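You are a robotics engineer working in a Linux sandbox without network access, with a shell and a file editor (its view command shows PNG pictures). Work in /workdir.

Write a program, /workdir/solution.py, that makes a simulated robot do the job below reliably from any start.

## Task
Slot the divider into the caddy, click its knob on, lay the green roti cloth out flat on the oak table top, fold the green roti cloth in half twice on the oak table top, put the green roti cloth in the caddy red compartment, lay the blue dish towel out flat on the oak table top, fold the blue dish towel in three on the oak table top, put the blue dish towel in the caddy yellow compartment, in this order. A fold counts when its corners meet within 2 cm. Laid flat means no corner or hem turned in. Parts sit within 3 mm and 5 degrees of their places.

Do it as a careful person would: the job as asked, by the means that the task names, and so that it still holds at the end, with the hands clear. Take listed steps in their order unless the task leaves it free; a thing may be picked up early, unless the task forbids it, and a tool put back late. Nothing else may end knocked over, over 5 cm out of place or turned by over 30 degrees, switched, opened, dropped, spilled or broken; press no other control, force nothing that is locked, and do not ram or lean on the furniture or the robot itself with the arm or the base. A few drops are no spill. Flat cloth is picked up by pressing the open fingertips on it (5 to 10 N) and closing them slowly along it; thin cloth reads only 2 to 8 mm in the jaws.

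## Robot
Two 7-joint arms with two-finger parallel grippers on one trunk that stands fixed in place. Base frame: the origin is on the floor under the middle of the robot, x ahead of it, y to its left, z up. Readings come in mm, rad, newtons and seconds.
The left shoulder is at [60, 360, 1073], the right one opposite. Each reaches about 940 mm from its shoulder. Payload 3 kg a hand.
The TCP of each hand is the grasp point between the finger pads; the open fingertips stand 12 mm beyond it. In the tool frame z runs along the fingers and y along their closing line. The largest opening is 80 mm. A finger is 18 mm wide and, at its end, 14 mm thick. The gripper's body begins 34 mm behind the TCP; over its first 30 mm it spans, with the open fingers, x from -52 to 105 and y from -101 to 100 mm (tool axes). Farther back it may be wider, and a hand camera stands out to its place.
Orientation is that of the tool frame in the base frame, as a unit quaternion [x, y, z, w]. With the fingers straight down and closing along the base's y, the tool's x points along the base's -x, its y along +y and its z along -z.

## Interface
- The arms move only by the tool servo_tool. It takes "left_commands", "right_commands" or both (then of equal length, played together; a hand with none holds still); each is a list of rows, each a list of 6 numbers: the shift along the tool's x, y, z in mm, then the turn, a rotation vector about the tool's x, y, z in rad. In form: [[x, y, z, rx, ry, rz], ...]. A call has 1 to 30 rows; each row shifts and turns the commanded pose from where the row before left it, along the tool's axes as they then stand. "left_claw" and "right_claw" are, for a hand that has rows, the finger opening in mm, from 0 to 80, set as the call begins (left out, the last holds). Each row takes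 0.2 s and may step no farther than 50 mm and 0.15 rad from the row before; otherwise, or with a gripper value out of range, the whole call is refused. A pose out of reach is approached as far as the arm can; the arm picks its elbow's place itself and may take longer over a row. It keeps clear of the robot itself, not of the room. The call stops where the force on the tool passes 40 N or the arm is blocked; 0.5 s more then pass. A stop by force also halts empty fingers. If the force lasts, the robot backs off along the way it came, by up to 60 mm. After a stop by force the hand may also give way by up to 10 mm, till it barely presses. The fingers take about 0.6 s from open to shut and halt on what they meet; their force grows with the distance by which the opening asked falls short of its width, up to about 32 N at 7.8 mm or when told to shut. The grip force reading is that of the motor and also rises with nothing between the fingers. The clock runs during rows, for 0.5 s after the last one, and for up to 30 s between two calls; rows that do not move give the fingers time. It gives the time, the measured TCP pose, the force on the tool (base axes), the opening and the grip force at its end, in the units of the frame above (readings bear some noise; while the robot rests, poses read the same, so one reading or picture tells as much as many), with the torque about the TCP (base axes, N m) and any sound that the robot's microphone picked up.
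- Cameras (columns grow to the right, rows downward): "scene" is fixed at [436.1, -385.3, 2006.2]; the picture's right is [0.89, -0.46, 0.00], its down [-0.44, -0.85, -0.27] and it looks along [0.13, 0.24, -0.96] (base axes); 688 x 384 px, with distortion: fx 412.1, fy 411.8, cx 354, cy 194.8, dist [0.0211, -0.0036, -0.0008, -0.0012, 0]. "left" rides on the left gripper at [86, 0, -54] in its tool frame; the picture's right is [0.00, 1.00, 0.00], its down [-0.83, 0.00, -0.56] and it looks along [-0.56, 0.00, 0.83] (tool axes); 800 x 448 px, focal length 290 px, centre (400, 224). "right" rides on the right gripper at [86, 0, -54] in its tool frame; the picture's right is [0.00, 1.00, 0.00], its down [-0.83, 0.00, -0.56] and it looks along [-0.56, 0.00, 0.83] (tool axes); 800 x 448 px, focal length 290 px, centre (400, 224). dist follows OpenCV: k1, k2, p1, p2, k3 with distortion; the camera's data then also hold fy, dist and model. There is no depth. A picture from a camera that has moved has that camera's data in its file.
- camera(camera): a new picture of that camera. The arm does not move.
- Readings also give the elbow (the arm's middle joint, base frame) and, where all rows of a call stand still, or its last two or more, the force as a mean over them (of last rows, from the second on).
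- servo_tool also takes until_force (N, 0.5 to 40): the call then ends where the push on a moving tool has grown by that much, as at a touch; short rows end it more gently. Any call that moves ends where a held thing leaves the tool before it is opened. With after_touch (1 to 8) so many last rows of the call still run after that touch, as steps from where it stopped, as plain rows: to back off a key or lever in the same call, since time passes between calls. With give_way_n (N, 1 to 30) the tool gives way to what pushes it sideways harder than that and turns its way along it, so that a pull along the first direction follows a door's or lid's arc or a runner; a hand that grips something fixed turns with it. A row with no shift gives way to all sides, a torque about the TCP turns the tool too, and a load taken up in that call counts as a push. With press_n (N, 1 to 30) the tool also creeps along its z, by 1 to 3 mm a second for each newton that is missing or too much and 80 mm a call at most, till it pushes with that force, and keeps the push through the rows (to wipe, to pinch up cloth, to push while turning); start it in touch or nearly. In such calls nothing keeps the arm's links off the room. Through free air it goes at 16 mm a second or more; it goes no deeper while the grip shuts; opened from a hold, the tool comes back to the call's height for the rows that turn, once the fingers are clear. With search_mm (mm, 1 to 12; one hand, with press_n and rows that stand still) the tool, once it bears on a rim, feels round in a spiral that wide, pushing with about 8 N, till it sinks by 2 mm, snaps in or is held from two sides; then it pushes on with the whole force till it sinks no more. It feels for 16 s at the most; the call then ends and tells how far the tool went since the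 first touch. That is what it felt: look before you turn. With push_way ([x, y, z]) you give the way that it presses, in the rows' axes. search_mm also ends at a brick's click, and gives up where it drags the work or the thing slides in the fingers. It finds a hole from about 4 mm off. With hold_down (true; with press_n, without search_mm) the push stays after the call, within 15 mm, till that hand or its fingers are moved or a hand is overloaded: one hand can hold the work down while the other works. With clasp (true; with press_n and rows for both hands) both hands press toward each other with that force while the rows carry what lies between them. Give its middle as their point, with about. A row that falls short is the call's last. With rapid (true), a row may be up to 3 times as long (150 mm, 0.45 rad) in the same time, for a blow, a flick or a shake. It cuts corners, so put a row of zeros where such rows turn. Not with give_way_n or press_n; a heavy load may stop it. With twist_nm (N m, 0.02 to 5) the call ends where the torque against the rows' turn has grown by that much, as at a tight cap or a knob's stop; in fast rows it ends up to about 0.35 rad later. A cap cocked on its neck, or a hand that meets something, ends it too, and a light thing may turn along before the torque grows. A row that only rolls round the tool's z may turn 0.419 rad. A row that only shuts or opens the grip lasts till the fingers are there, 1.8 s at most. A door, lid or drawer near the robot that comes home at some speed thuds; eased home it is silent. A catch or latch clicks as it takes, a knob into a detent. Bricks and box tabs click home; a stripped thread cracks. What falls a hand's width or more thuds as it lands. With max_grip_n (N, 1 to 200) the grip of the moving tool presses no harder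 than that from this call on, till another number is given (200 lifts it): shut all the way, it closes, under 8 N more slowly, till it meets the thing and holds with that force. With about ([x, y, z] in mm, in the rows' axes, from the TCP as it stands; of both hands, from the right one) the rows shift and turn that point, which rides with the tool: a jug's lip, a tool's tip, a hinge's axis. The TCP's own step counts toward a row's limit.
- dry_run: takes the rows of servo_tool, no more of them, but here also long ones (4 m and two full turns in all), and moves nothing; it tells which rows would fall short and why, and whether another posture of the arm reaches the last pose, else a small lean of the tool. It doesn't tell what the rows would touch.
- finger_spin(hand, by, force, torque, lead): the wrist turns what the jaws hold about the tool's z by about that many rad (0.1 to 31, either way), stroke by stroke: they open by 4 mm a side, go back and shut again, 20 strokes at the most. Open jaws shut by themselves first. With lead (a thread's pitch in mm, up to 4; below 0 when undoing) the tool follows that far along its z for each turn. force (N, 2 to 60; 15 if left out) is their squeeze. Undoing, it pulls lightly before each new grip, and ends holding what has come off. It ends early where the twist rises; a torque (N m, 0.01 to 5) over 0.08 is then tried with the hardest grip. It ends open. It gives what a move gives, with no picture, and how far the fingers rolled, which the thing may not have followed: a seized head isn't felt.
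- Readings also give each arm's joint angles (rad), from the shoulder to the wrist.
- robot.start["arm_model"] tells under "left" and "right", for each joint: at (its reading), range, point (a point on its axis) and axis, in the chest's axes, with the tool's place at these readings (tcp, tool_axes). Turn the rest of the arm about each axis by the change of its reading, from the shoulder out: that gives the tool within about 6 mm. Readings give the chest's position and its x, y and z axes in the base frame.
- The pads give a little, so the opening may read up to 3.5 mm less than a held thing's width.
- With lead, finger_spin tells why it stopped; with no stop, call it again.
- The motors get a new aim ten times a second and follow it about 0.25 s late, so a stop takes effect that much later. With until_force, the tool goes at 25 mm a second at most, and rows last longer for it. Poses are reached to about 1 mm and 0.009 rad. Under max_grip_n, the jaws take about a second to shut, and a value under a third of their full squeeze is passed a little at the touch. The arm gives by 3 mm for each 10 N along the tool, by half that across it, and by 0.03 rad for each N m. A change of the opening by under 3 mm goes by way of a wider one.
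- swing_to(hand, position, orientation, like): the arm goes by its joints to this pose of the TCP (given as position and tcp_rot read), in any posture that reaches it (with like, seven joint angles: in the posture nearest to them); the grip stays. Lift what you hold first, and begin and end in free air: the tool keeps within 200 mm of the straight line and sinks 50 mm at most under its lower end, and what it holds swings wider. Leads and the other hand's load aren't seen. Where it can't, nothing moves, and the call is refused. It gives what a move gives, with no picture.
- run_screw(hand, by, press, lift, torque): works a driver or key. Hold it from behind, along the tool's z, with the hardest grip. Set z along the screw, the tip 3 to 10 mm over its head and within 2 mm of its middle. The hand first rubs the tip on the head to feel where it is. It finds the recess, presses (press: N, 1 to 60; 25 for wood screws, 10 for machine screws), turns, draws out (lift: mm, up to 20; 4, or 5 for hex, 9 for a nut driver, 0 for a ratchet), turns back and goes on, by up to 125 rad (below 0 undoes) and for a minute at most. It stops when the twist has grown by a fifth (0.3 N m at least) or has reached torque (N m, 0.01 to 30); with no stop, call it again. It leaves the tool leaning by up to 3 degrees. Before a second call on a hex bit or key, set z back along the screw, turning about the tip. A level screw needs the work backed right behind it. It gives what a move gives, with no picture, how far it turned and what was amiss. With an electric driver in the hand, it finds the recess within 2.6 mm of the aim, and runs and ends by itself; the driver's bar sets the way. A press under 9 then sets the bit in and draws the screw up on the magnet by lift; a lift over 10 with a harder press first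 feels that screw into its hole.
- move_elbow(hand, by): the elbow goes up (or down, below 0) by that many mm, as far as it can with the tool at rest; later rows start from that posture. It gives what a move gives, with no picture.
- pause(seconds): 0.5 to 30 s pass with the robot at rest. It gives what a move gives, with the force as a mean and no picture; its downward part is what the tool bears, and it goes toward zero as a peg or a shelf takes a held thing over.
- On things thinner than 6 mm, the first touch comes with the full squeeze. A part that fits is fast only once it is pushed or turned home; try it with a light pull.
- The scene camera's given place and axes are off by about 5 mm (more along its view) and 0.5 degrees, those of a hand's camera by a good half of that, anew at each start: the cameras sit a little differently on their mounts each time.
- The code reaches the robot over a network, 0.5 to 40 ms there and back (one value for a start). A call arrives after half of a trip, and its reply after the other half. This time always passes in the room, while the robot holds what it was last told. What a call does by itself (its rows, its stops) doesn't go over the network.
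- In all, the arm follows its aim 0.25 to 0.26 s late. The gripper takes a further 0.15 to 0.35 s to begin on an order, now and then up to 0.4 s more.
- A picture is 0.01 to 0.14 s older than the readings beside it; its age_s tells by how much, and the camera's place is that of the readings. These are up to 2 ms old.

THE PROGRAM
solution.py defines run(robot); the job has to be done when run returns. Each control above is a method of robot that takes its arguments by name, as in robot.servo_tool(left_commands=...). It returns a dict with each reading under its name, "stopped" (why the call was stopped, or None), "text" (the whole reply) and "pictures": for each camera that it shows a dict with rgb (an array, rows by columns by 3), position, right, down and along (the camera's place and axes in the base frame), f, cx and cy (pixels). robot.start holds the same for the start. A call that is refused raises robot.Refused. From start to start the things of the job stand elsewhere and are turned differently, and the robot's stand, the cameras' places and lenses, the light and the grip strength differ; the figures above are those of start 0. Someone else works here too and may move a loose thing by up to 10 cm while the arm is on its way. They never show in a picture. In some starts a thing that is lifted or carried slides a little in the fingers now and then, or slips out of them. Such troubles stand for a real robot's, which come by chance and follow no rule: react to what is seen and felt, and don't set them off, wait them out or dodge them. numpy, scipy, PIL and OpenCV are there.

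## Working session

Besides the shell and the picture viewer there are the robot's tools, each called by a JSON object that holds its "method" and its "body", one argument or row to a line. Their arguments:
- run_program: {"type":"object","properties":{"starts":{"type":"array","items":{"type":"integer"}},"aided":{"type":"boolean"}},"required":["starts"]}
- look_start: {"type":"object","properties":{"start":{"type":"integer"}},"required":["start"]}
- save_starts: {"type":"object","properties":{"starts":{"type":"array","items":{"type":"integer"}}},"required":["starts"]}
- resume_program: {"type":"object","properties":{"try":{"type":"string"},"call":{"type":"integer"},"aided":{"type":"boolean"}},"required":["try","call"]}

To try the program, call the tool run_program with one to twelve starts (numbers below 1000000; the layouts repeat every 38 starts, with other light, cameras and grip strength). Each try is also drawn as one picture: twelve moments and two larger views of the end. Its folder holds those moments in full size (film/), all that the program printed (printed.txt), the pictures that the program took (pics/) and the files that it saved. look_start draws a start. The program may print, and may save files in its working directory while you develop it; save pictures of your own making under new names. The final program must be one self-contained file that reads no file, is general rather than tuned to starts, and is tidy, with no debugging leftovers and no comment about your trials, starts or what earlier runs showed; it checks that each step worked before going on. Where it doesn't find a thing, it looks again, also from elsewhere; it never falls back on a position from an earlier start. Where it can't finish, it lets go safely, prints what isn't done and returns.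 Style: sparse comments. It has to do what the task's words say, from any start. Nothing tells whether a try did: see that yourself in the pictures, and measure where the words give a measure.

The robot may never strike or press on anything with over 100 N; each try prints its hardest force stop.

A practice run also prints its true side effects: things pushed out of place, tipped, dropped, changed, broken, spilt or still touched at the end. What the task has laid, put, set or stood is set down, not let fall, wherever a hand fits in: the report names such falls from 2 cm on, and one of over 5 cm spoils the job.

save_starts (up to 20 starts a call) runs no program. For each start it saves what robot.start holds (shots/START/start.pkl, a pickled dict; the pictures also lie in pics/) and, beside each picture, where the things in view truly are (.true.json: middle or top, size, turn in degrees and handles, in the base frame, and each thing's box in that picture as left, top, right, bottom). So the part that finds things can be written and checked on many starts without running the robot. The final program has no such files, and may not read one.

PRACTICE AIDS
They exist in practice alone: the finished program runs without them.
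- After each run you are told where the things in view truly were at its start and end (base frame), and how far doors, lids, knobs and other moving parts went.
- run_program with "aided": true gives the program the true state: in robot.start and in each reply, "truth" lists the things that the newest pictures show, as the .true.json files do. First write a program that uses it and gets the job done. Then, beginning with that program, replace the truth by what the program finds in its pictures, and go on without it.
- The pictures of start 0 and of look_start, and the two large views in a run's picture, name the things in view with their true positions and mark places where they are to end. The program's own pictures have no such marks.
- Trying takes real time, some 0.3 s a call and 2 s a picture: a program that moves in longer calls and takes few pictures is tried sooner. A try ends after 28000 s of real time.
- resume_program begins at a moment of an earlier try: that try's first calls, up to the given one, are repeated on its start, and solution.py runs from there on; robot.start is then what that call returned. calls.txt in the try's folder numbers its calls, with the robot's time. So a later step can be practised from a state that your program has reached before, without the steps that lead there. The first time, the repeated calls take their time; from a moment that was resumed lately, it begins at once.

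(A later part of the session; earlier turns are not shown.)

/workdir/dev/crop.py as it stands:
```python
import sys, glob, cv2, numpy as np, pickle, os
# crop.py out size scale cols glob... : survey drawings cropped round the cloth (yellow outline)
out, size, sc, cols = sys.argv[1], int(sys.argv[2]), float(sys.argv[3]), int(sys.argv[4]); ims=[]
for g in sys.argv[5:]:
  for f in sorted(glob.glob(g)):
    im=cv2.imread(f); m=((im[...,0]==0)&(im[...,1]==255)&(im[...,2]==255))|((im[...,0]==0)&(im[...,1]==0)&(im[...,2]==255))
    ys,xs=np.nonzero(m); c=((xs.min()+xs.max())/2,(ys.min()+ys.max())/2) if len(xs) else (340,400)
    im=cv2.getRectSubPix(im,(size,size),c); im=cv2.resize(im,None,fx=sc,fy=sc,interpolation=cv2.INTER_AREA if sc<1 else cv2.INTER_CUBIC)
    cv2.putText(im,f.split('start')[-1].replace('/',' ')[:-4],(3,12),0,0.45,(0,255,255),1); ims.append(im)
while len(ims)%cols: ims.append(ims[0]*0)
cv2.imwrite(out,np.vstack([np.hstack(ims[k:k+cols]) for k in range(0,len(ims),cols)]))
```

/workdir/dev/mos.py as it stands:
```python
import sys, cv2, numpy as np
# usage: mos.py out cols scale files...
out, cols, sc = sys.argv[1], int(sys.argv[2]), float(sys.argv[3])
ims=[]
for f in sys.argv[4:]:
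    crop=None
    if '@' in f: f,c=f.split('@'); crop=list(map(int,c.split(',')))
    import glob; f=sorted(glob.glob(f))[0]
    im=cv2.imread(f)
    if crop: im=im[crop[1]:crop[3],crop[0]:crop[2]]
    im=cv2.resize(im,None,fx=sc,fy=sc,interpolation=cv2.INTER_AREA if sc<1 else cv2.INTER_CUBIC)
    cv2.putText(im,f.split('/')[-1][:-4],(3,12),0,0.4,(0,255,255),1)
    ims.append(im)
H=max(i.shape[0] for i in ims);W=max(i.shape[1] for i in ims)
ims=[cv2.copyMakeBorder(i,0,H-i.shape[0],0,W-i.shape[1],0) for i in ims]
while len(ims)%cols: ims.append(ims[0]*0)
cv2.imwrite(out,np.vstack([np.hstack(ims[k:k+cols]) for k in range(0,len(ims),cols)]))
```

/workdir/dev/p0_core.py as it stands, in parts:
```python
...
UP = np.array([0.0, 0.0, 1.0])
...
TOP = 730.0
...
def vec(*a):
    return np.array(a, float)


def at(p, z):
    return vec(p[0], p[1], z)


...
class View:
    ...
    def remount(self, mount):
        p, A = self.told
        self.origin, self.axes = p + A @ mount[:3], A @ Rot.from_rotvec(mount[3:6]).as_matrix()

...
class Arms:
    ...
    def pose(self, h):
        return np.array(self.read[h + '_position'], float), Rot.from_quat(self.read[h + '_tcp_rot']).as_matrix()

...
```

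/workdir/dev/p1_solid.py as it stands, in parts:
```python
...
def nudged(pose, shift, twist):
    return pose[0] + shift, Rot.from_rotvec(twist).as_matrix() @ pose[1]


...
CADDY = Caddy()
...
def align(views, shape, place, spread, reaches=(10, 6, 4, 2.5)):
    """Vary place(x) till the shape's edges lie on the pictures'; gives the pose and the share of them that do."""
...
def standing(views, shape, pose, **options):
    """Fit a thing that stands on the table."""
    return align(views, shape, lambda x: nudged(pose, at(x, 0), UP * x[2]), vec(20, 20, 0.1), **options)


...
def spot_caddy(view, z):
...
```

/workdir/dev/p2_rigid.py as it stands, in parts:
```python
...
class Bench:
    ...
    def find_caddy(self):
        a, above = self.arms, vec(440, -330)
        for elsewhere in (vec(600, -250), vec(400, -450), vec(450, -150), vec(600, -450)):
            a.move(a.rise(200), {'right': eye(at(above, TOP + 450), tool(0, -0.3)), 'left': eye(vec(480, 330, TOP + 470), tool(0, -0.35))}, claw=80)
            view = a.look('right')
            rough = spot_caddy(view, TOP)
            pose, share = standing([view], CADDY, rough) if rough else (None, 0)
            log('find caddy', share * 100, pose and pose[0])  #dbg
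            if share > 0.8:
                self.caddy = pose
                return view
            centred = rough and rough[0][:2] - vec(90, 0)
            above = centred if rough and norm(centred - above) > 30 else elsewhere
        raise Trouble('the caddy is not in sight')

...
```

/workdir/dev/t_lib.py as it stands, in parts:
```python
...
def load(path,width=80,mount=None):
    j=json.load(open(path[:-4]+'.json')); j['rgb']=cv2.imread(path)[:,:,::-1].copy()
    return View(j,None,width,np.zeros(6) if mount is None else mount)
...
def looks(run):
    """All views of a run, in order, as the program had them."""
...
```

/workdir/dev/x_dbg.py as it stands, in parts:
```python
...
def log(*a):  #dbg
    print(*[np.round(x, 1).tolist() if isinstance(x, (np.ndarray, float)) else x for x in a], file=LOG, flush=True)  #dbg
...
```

View /workdir/view/a.png

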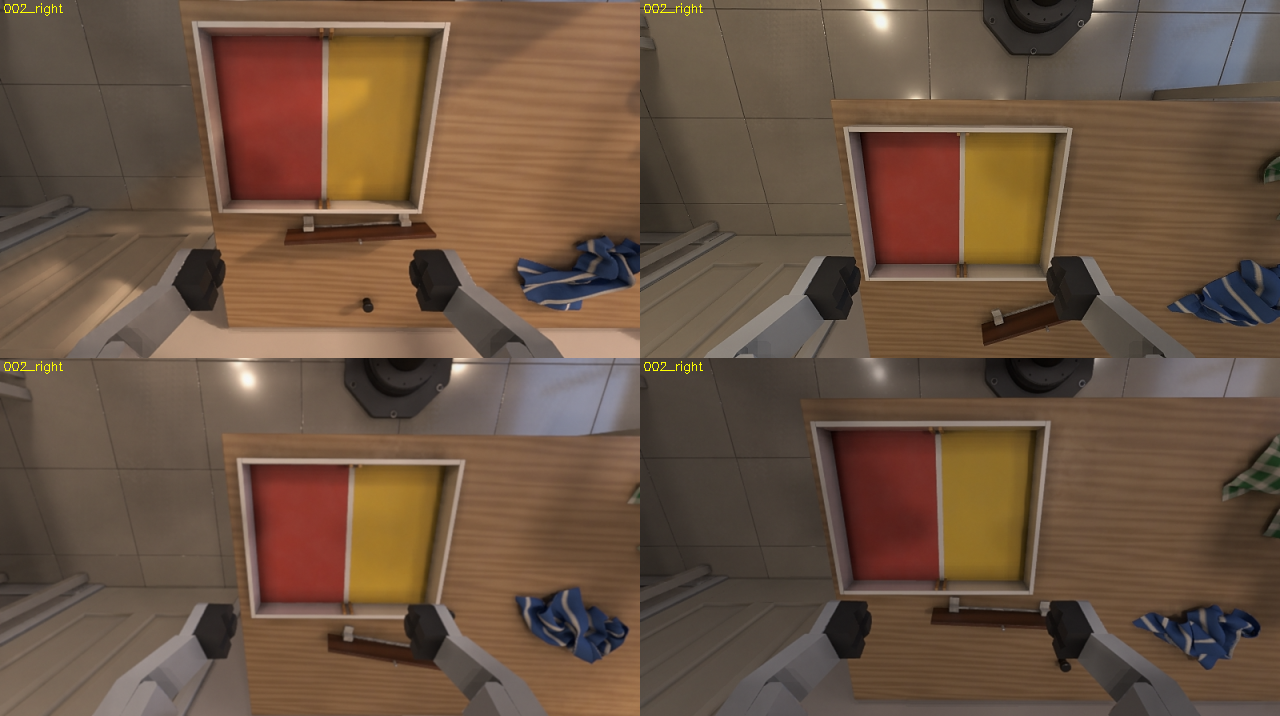

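```bash
cd /workdir; cat > /tmp/t1.py <<'E'
exec(open('/workdir/dev/t_lib.py').read())
import os
for run in sorted(os.listdir('/workdir/runs')):
    if not run.startswith(('016','017')): continue
    vs=looks(run); v=vs[0]; v.remount(np.zeros(6))
    rough=spot_caddy(v,TOP)
    if not rough: print(run,None); continue
    p1,s1=standing([v],CADDY,rough)
    p2,s2=align([v],CADDY,lambda x:nudged(rough,x[:3],x[3:]),vec(20,20,8,0.01,0.01,0.1))
    print(run,round(s1,2),round(s2,2),p1[0],p2[0])
E
python /tmp/t1.py
```

```text
016_start42 None
016_start47 1.0 1.0 [ 576.79 -278.21  730.  ] [ 576.   -276.32  731.47]
016_start48 None
016_start56 None
016_start60 None
016_start64 None
016_start67 None
016_start69 None
017_start11 0.82 1.0 [ 530.37 -428.85  730.  ] [ 530.79 -428.06  733.29]
017_start42 0.5 1.0 [ 474.33 -328.6   730.  ] [ 475.5  -328.31  734.51]
017_start60 1.0 1.0 [ 528.79 -377.7   730.  ] [ 528.66 -377.65  728.39]
017_start64 1.0 1.0 [ 429.89 -379.8   730.  ] [ 429.72 -379.64  730.48]
017_start67 0.48 1.0 [ 629.99 -331.41  730.  ] [ 629.09 -331.48  735.49]
017_start69 1.0 1.0 [ 532.51 -328.62  730.  ] [ 532.56 -328.67  729.65]
017_start7 1.0 1.0 [ 485.12 -275.27  730.  ] [ 485.43 -275.25  731.87]
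017_start9 0.46 1.0 [ 583.92 -280.12  730.  ] [ 584.04 -279.42  725.  ]
```

```bash
cd /workdir; python - <<'E'
import re
s=open('dev/p2_rigid.py').read()
old=s[s.index("            pose, share = standing([view], CADDY, rough) if rough else (None, 0)\n"):s.index("            centred = rough and")]
new="""            pose, share = align([view], CADDY, lambda x: nudged(rough, x[:3], UP * x[3]), vec(20, 20, 8, 0.1)) if rough else (None, 0)
            log('find caddy', share * 100, pose and pose[0])  #dbg
            if share > 0.7:
                self.caddy = at(pose[0], TOP), pose[1]
                return view
"""
open('dev/p2_rigid.py','w').write(s.replace(old,new))
E
python - <<'E'
import json,glob
j=json.load(open(glob.glob('/workdir/shots/0/pics/000_scene.true.json')[0]))
for t in (j if isinstance(j,list) else j.get('things',j)):
    if 'cloth' in t['name'] or 'towel' in t['name'] or 'compart' in t['name']: print(t)
E
python dev/crop.py view/a.png 300 1.0 6 'runs/014_start[0-9]/s*half.png' 'runs/014_start30/s*half.png' 'runs/014_start[0-9]/s*quarter.png' 'runs/014_start30/s*quarter.png'
```

```text
{'name': 'green roti cloth', 'centre': [480.0, 359.0, 746.0], 'corners': [[342.0, 411.0, 731.0], [449.0, 230.0, 749.0], [586.0, 332.0, 731.0], [523.0, 434.0, 744.0]], 'top_z': 780.0, 'box': [226, 80, 301, 139]}
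{'name': 'caddy red compartment', 'top': [530.0, -467.0, 736.0], 'size': [185.0, 294.0], 'yaw': -90.0}
{'name': 'blue dish towel', 'centre': [772.0, 228.0, 751.0], 'corners': [[700.0, 330.0, 741.0], [783.0, 72.0, 738.0], [839.0, 142.0, 740.0], [730.0, 340.0, 755.0]], 'top_z': 793.0, 'box': [337, 75, 392, 137]}
{'name': 'caddy yellow compartment', 'top': [530.0, -280.0, 736.0], 'size': [169.0, 294.0], 'yaw': -90.0}
```

View /workdir/view/a.png

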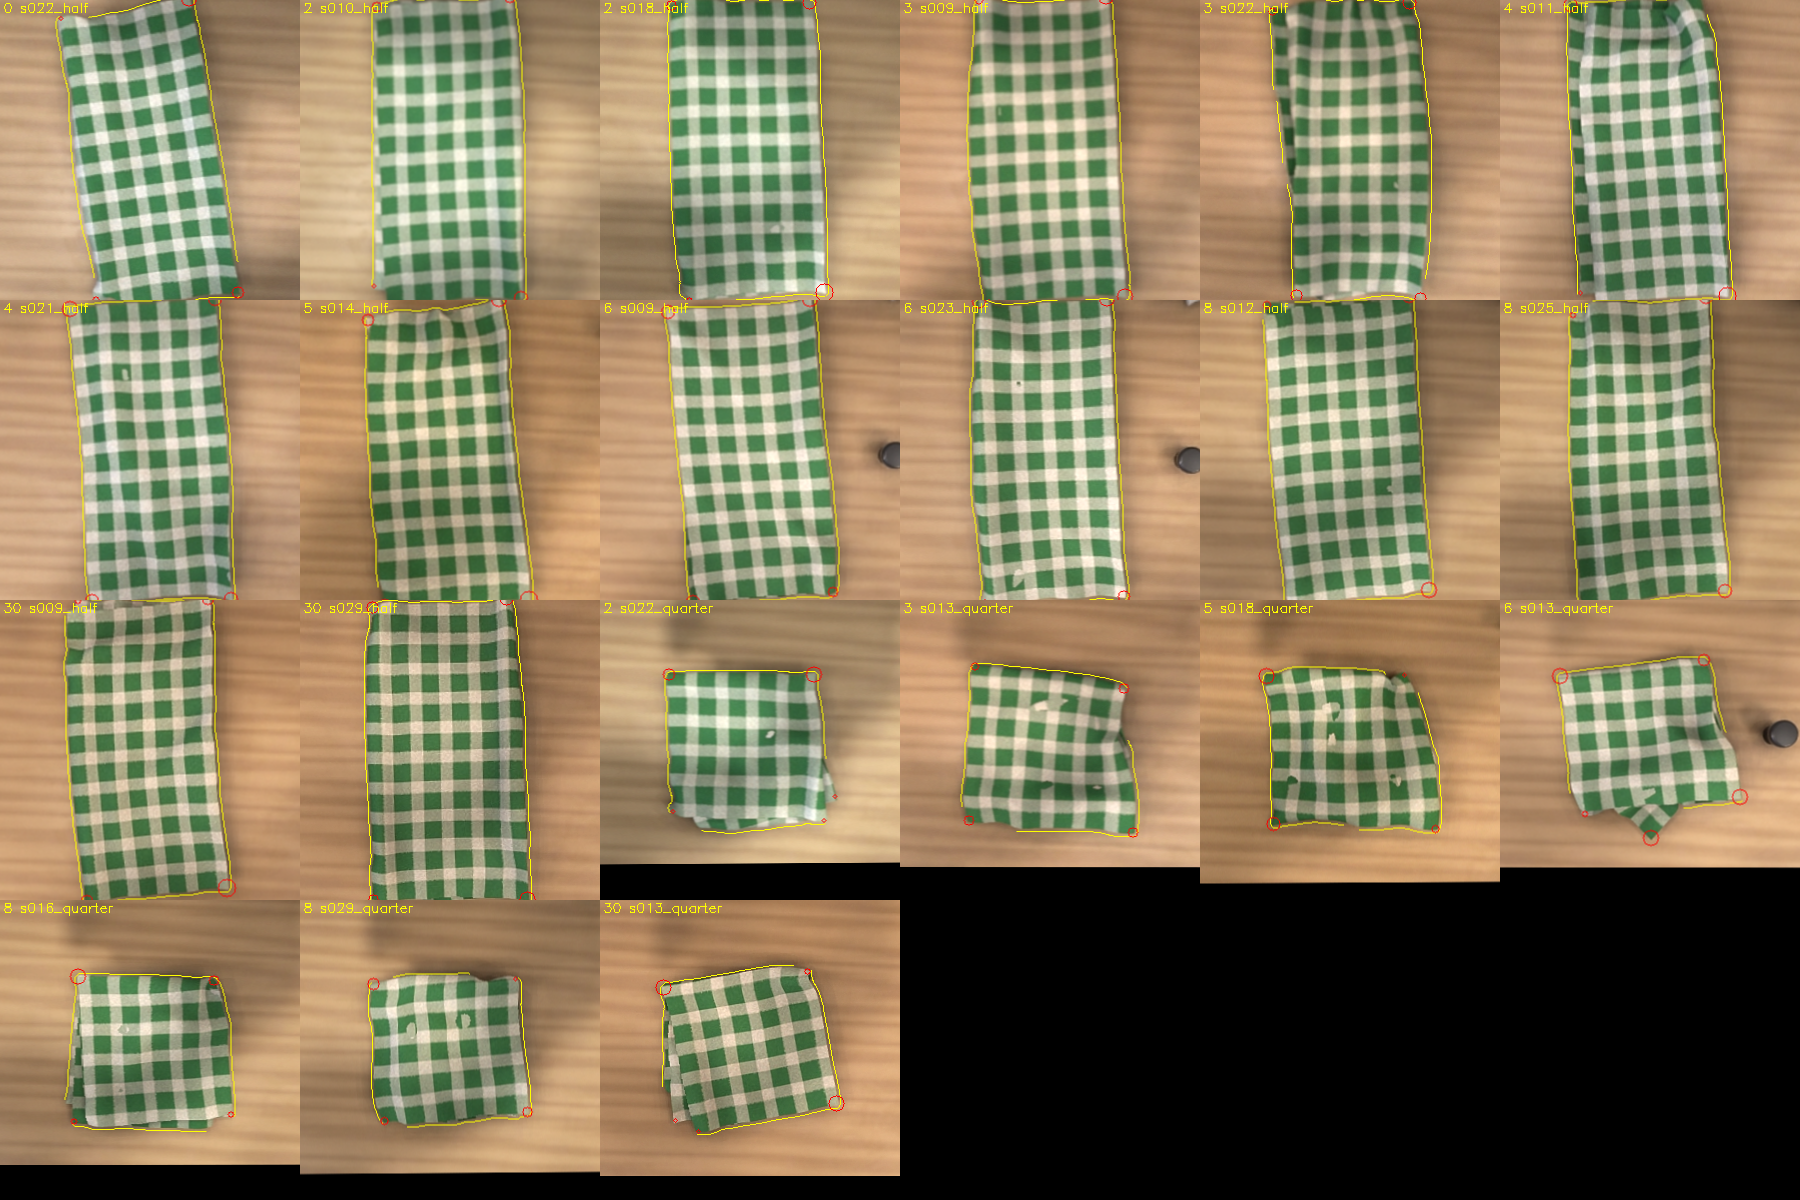

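```bash
cd /workdir; for s in 2 3 5 6 8 30 4 0; do echo "== $s"; grep -o "half.*" runs/014_start$s/printed.txt | cut -c1-200; grep "^widths" runs/014_start$s/log.txt | grep -E "widths (56|64)" | tr '\n' ' '; echo; done; ls runs/014_start3 | tr '\n' ' '; python dev/mos.py view/a.png 4 1.0 'runs/014_start3/c010*.png@180,140,620,448' 'runs/014_start3/c011*.png@180,140,620,448' 'runs/014_start5/c015*.png@180,140,620,448' 'runs/014_start5/c016*.png@180,140,620,448' 'runs/014_start6/c010*.png@180,140,620,448' 'runs/014_start6/c011*.png@180,140,620,448' 'runs/014_start8/c013*.png@180,140,620,448' 'runs/014_start8/c014*.png@180,140,620,448' 'runs/014_start8/c026*.png@180,140,620,448' 'runs/014_start8/c027*.png@180,140,620,448' 'runs/014_start30/c010*.png@180,140,620,448' 'runs/014_start30/c011*.png@180,140,620,448'
```

```text
== 2
half 296 143 300 148 d11 EMPTY [3.8, 2.7] EMPTY [8.8, 2.7] 
half 286 145 302 149 d7 EMPTY [10.5, 2.7] [10.2, 5.5] quarter 147 146 159 160 d15 EMPTY [2.3] EMPTY [2.1] E3t 147 148 154 153 d11 EMPTY [2.1] EMPTY [2.5] O 144 151 158 150 d18 
widths 56 [3.8, 2.7] widths 64 [8.8, 2.7] widths 56 [10.5, 2.7] widths 64 [10.2, 5.5] 
== 3
half 293 139 300 150 d10 [11.3, 10.0] quarter 154 143 157 177 d6 
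half 288 148 297 132 d8 EMPTY [4.7, 2.1] EMPTY [5.2, 2.5] 
widths 56 [11.3, 10.0] widths 56 [4.7, 2.1] widths 64 [5.2, 2.5] 
== 5
half 298 136 287 150 d5 EMPTY [11.0, 2.8] [10.3, 3.0] quarter 158 145 151 171 d10 EMPTY [2.7] 4.7 O 142 154 113 165 d13 
widths 56 [11.0, 2.8] widths 64 [10.3, 3.0] 
== 6
half 289 144 292 147 d4 [11.6, 3.2] quarter 145 144 150 169 d11 EMPTY [2.2] EMPTY [2.1] K 145 146 170 167 d31 
half 295 137 295 143 d5 NOPLAN 
widths 56 [11.6, 3.2] 
== 8
half 289 146 303 145 d4 [4.2, 3.1] quarter 150 143 149 167 d12 EMPTY [2.9] EMPTY [2.9] E2 150 140 151 159 d16 
half 285 136 303 149 d8 [3.0, 3.4] quarter 136 144 151 152 d8 3.1 E1b 145 148 145 151 d7 EMPTY [1.9] EMPTY [2.3] K 155 155 135 145 d12 4.2 O 140 156 129 137 d9 
widths 56 [4.2, 3.1] widths 56 [3.0, 3.4] 
== 30
half 285 146 300 143 d9 [3.3, 3.6] quarter 145 148 150 173 d13 4.4 C 145 157 161 172 d21 
half 293 149 297 157 d7 EMPTY [1.8, 9.6] EMPTY [2.1, 9.1] 
widths 56 [3.3, 3.6] widths 56 [1.8, 9.6] widths 64 [2.1, 9.1] 
== 4
half 296 144 297 150 d11 EMPTY [8.7, 2.3] EMPTY [3.0, 2.5] 
half 293 145 296 142 d2 EMPTY [1.9, 2.6] EMPTY [2.6, 2.4] 
widths 56 [8.7, 2.3] widths 64 [3.0, 2.5] widths 56 [1.9, 2.6] widths 64 [2.6, 2.4] 
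== 0
half 300 135 283 144 d7 NOPLAN 

c006_Pl.pkl c006_Pl.png c007_Pr.pkl c007_Pr.png c008_laid.pkl c008_laid.png c010_Pl.pkl c010_Pl.png c011_Pr.pkl c011_Pr.png c012_laid.pkl c012_laid.png c019_Pl.pkl c019_Pl.png c020_Pr.pkl c020_Pr.png c021_laid.pkl c021_laid.png calls.txt film film.png log.txt pics printed.txt s001_one.png s002_one.png s003_hem.png s004_hem.png s005_end.png s009_half.png s013_quarter.png s014_hem.png s015_one.png s016_pair.png s017_hem.png s018_end.png s022_half.png solution.py v001.pkl v002.pkl v003.pkl v004.pkl v005.pkl v009.pkl v013.pkl v014.pkl v015.pkl v016.pkl v017.pkl v018.pkl v022.pkl 
```

View /workdir/view/a.png

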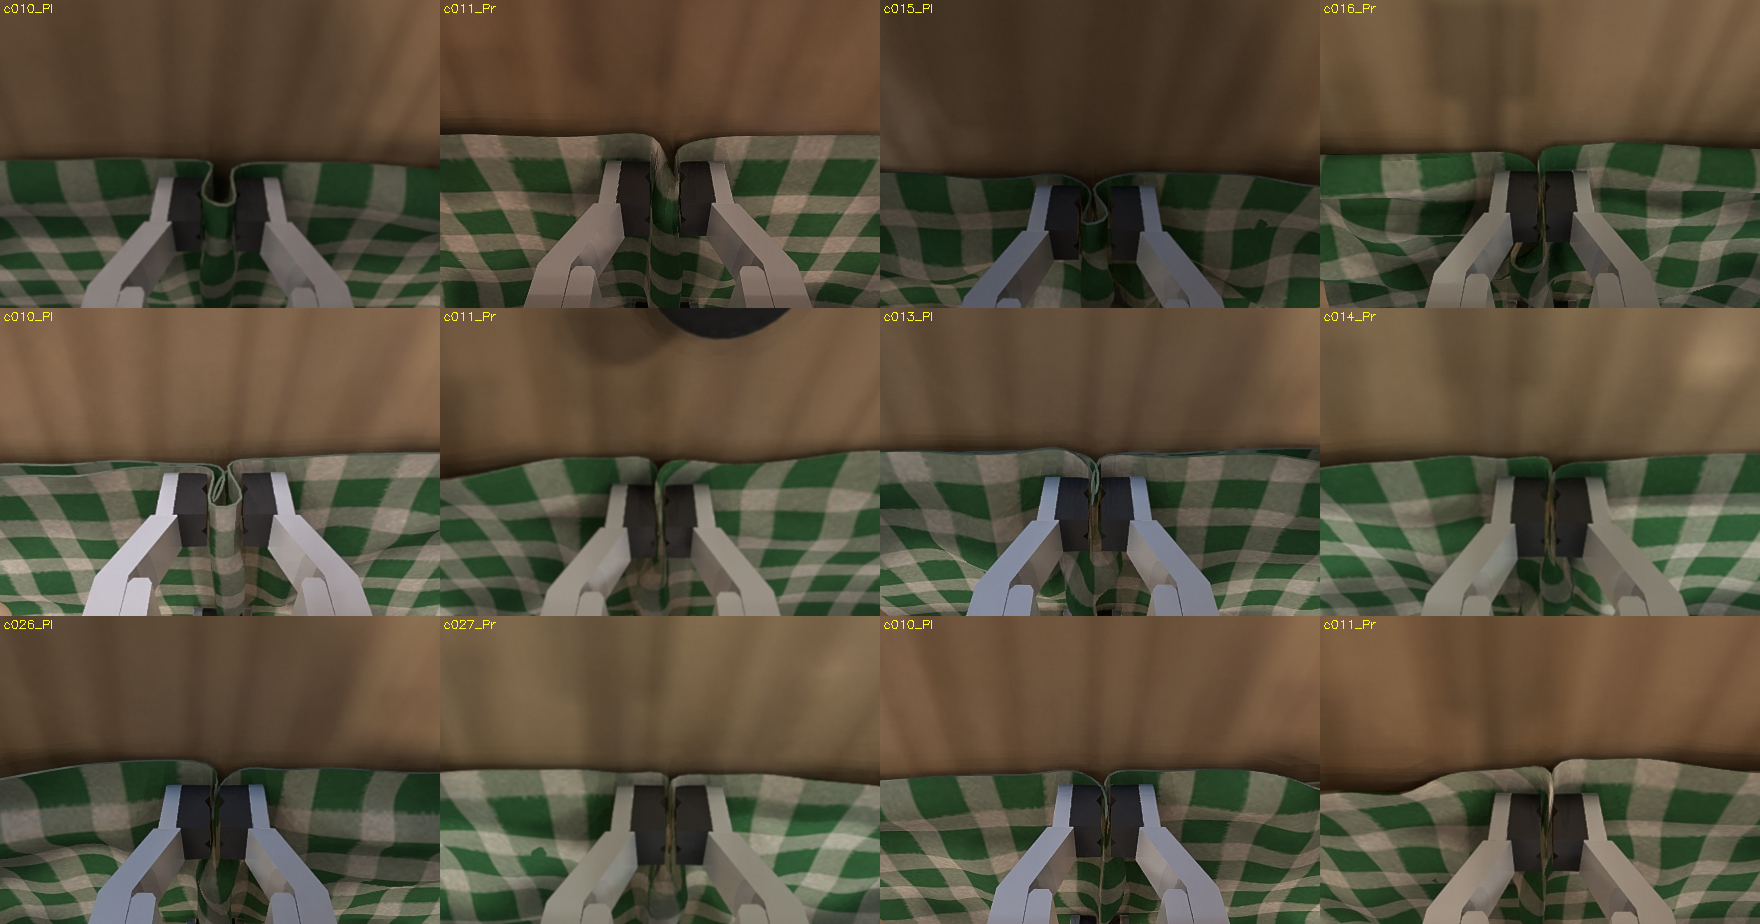

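```bash
cd /workdir
python - <<'E'
import json,glob,numpy as np,math
for s in range(38):
    T={}
    for f in glob.glob(f'/workdir/shots/{s}/pics/*.true.json'):
        j=json.load(open(f))
        for t in (j if isinstance(j,list) else j.get('things',j)): T[t['name']]=t
    tc=np.array(T['oak table top']['top'][:2]); h=T.get('divider holder'); d=T['caddy divider']
    c=np.array(d['centre'][:2]); a=math.radians(d['yaw']+90); e=c+105*np.array([math.cos(a),math.sin(a)])
    print(s,tc.astype(int).tolist(),'holder end x',int(e[0]),'rel y',int(e[1]-tc[1]),h and h.get('size'),end=' | ' if s%2==0 else '\n')
E
cat dev/x_id.py dev/mock.py
```

```text
0 [680, -50] holder end x 811 rel y -175 None | 1 [680, -50] holder end x 842 rel y -137 [220.0, 60.0, 22.0]
2 [680, -50] holder end x 739 rel y -193 [220.0, 60.0, 22.0] | 3 [730, -50] holder end x 822 rel y -135 [220.0, 60.0, 22.0]
4 [630, 0] holder end x 680 rel y -146 [220.0, 60.0, 22.0] | 5 [630, 0] holder end x 705 rel y -103 [220.0, 60.0, 22.0]
6 [680, -50] holder end x 760 rel y -40 [220.0, 60.0, 22.0] | 7 [630, 50] holder end x 729 rel y -101 [220.0, 60.0, 22.0]
8 [680, -50] holder end x 763 rel y -63 [220.0, 60.0, 22.0] | 9 [730, 50] holder end x 859 rel y -113 None
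10 [630, 0] holder end x 727 rel y -145 None | 11 [680, -100] holder end x 821 rel y -106 None
12 [680, 0] holder end x 790 rel y -164 None | 13 [680, -50] holder end x 848 rel y -105 [220.0, 60.0, 22.0]
14 [630, 0] holder end x 850 rel y -81 None | 15 [630, 0] holder end x 711 rel y -116 [220.0, 60.0, 22.0]
16 [630, 0] holder end x 750 rel y -99 [220.0, 60.0, 22.0] | 17 [680, 50] holder end x 780 rel y -118 [220.0, 60.0, 22.0]
18 [680, 50] holder end x 749 rel y -34 [220.0, 60.0, 22.0] | 19 [680, -50] holder end x 835 rel y -86 [220.0, 60.0, 22.0]
20 [680, -50] holder end x 815 rel y -101 None | 21 [680, -50] holder end x 761 rel y -141 [220.0, 60.0, 22.0]
22 [680, -50] holder end x 759 rel y -90 [220.0, 60.0, 22.0] | 23 [680, -50] holder end x 843 rel y -149 None
24 [630, 0] holder end x 852 rel y -70 [220.0, 60.0, 22.0] | 25 [730, 50] holder end x 890 rel y -143 [220.0, 60.0, 22.0]
26 [580, -50] holder end x 640 rel y -111 [220.0, 60.0, 22.0] | 27 [680, -50] holder end x 786 rel y -185 [220.0, 60.0, 22.0]
28 [680, -100] holder end x 812 rel y -167 None | 29 [780, 0] holder end x 861 rel y -35 None
30 [680, 0] holder end x 747 rel y -152 [220.0, 60.0, 22.0] | 31 [680, 0] holder end x 822 rel y -62 [220.0, 60.0, 22.0]
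32 [680, -100] holder end x 790 rel y -180 None | 33 [680, 50] holder end x 757 rel y -55 [220.0, 60.0, 22.0]
34 [730, 50] holder end x 837 rel y -200 None | 35 [680, 50] holder end x 836 rel y -171 [220.0, 60.0, 22.0]
36 [730, -50] holder end x 784 rel y -188 None | 37 [630, 0] holder end x 720 rel y -125 [220.0, 60.0, 22.0]

_L = [[632, 234, 447, -739], [479, 260, 546, -227], [661, 210, 606, -345], [568, 182, 643, -244], [474, 237, 655, -244], [602, 311, 600, -262], [525, 254, 522, -256], [501, 351, 641, -168], [526, 280, 485, -203], [524, 336, 526, -116], [592, 278, 389, -621], [502, 198, 339, -674], [580, 278, 387, -623], [502, 211, 474, -262], [539, 314, 388, -622], [440, 282, 668, -172], [570, 238, 594, -223], [622, 308, 649, -188], [483, 367, 566, -134], [617, 233, 614, -296], [502, 232, 366, -647], [559, 191, 610, -287], [648, 251, 575, -196], [653, 241, 504, -180], [502, 311, 577, -207], [479, 344, 584, -160], [606, 243, 512, -191], [489, 232, 515, -252], [592, 238, 340, -672], [599, 322, 571, -213], [628, 247, 477, -218], [479, 275, 628, -260], [598, 202, 341, -672], [520, 392, 606, -133], [507, 355, 405, -599], [525, 289, 541, -158], [533, 218, 364, -650], [472, 211, 636, -270]]


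def start_id(robot):
    s = robot.start
    return int(np.argmin(np.abs(np.array(_L) - (s["left_position"][:2] + s["right_position"][:2])).sum(1)))

import sys, os, pickle, json, glob, numpy as np, importlib.util
from scipy.spatial.transform import Rotation as Rot
class Refused(Exception): pass
class Mock:
    Refused = Refused
    def __init__(s, sid, views):
        s.start = pickle.load(open(f'/workdir/shots/{sid}/start.pkl','rb'))
        T={}
        for c in ['scene','left','right']:
            for t in json.load(open(f'/workdir/shots/{sid}/pics/000_{c}.true.json'))['things']: T.setdefault(t['name'],t)
        s.start['truth']=list(T.values())
        s.r={k:v for k,v in s.start.items() if k not in('pictures','truth')}
        s.r['stopped']=None; s.r['text']=''
        s.views=views; s.k=0
    def servo_tool(s, **kw):
        n=0
        for h in('left','right'):
            rows=kw.get(h+'_commands')
            if not rows: continue
            assert 1<=len(rows)<=30 and n in (0,len(rows)); n=len(rows)
            p=np.array(s.r[h+'_position']); R=Rot.from_quat(s.r[h+'_tcp_rot'])
            k=3 if kw.get('rapid') else 1
            for r in rows:
                assert np.linalg.norm(r[:3])<=50*k and np.linalg.norm(r[3:])<=0.15*k, r
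                p=p+R.apply(r[:3]); R=R*Rot.from_rotvec(r[3:])
            s.r[h+'_position']=p.tolist(); s.r[h+'_tcp_rot']=R.as_quat().tolist()
            if h+'_claw' in kw: s.r[h+'_width']=max(3.3,kw[h+'_claw'])
        s.r['clock']+=0.2*n+0.5
        return dict(s.r)
    def dry_run(s, **kw):
        assert all(len(v)<=30 for v in kw.values())
        return {'text':''}
    def swing_to(s, hand, position, orientation, like):
        s.r[hand+'_position']=position; s.r[hand+'_tcp_rot']=orientation
        return dict(s.r)
    def camera(s, camera):
        import inspect
        names=[f.function for f in inspect.stack()[:4]]
        if 'survey' in names: s.k+=1
        d=pickle.load(open(s.views[(s.k-1)%len(s.views)],'rb'))[0]
        p,A=d['told']
        return {'pictures':{camera:dict(rgb=d['rgb'],position=p,right=A[:,0],down=A[:,1],along=A[:,2],f=d['f'],cx=400,cy=224)}}
if __name__=='__main__':
    os.makedirs('/tmp/mock',exist_ok=True); os.chdir('/tmp/mock')
    spec=importlib.util.spec_from_file_location('sol','/workdir/solution.py'); m=importlib.util.module_from_spec(spec); spec.loader.exec_module(m)
    for a in sys.argv[1:]:
        sid=int(a.split('start')[1])
        r=Mock(sid,sorted(glob.glob(f'/workdir/runs/{a}/v*.pkl')))
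        print('==',a); m.run(r); print('clock',r.r['clock'])
```

```bash
cd /workdir; grep -h "^dry" runs/014_start6/log.txt runs/014_start0/log.txt | cut -c1-330 | tail -8; grep -h -i "trouble" runs/014*/printed.txt | grep -o "TROUBLE[^|]*" | cut -c1-160 | sort | uniq -c
```

```text
dry right hand would fall short: row 13, 19 (row 13: the arm would meet the other arm; short by 37.0 mm and 0.0 rad; no clear posture reaches the last pose from here; it does with the tool turned by [0.017, -0.262, 0.0] rad about the base axes)
dry left hand would fall short: row 19 (row 19: the arm would meet the other arm; short by 25.0 mm and 0.0 rad; another posture of the arm reaches the last pose)
      5 TROUBLE a pose was out of reach 
      1 TROUBLE stopped in row 18 (left hand): the force on the tool passed its limit at 40 N (the readings are from after the stop); the commanded pose is now the meas
```

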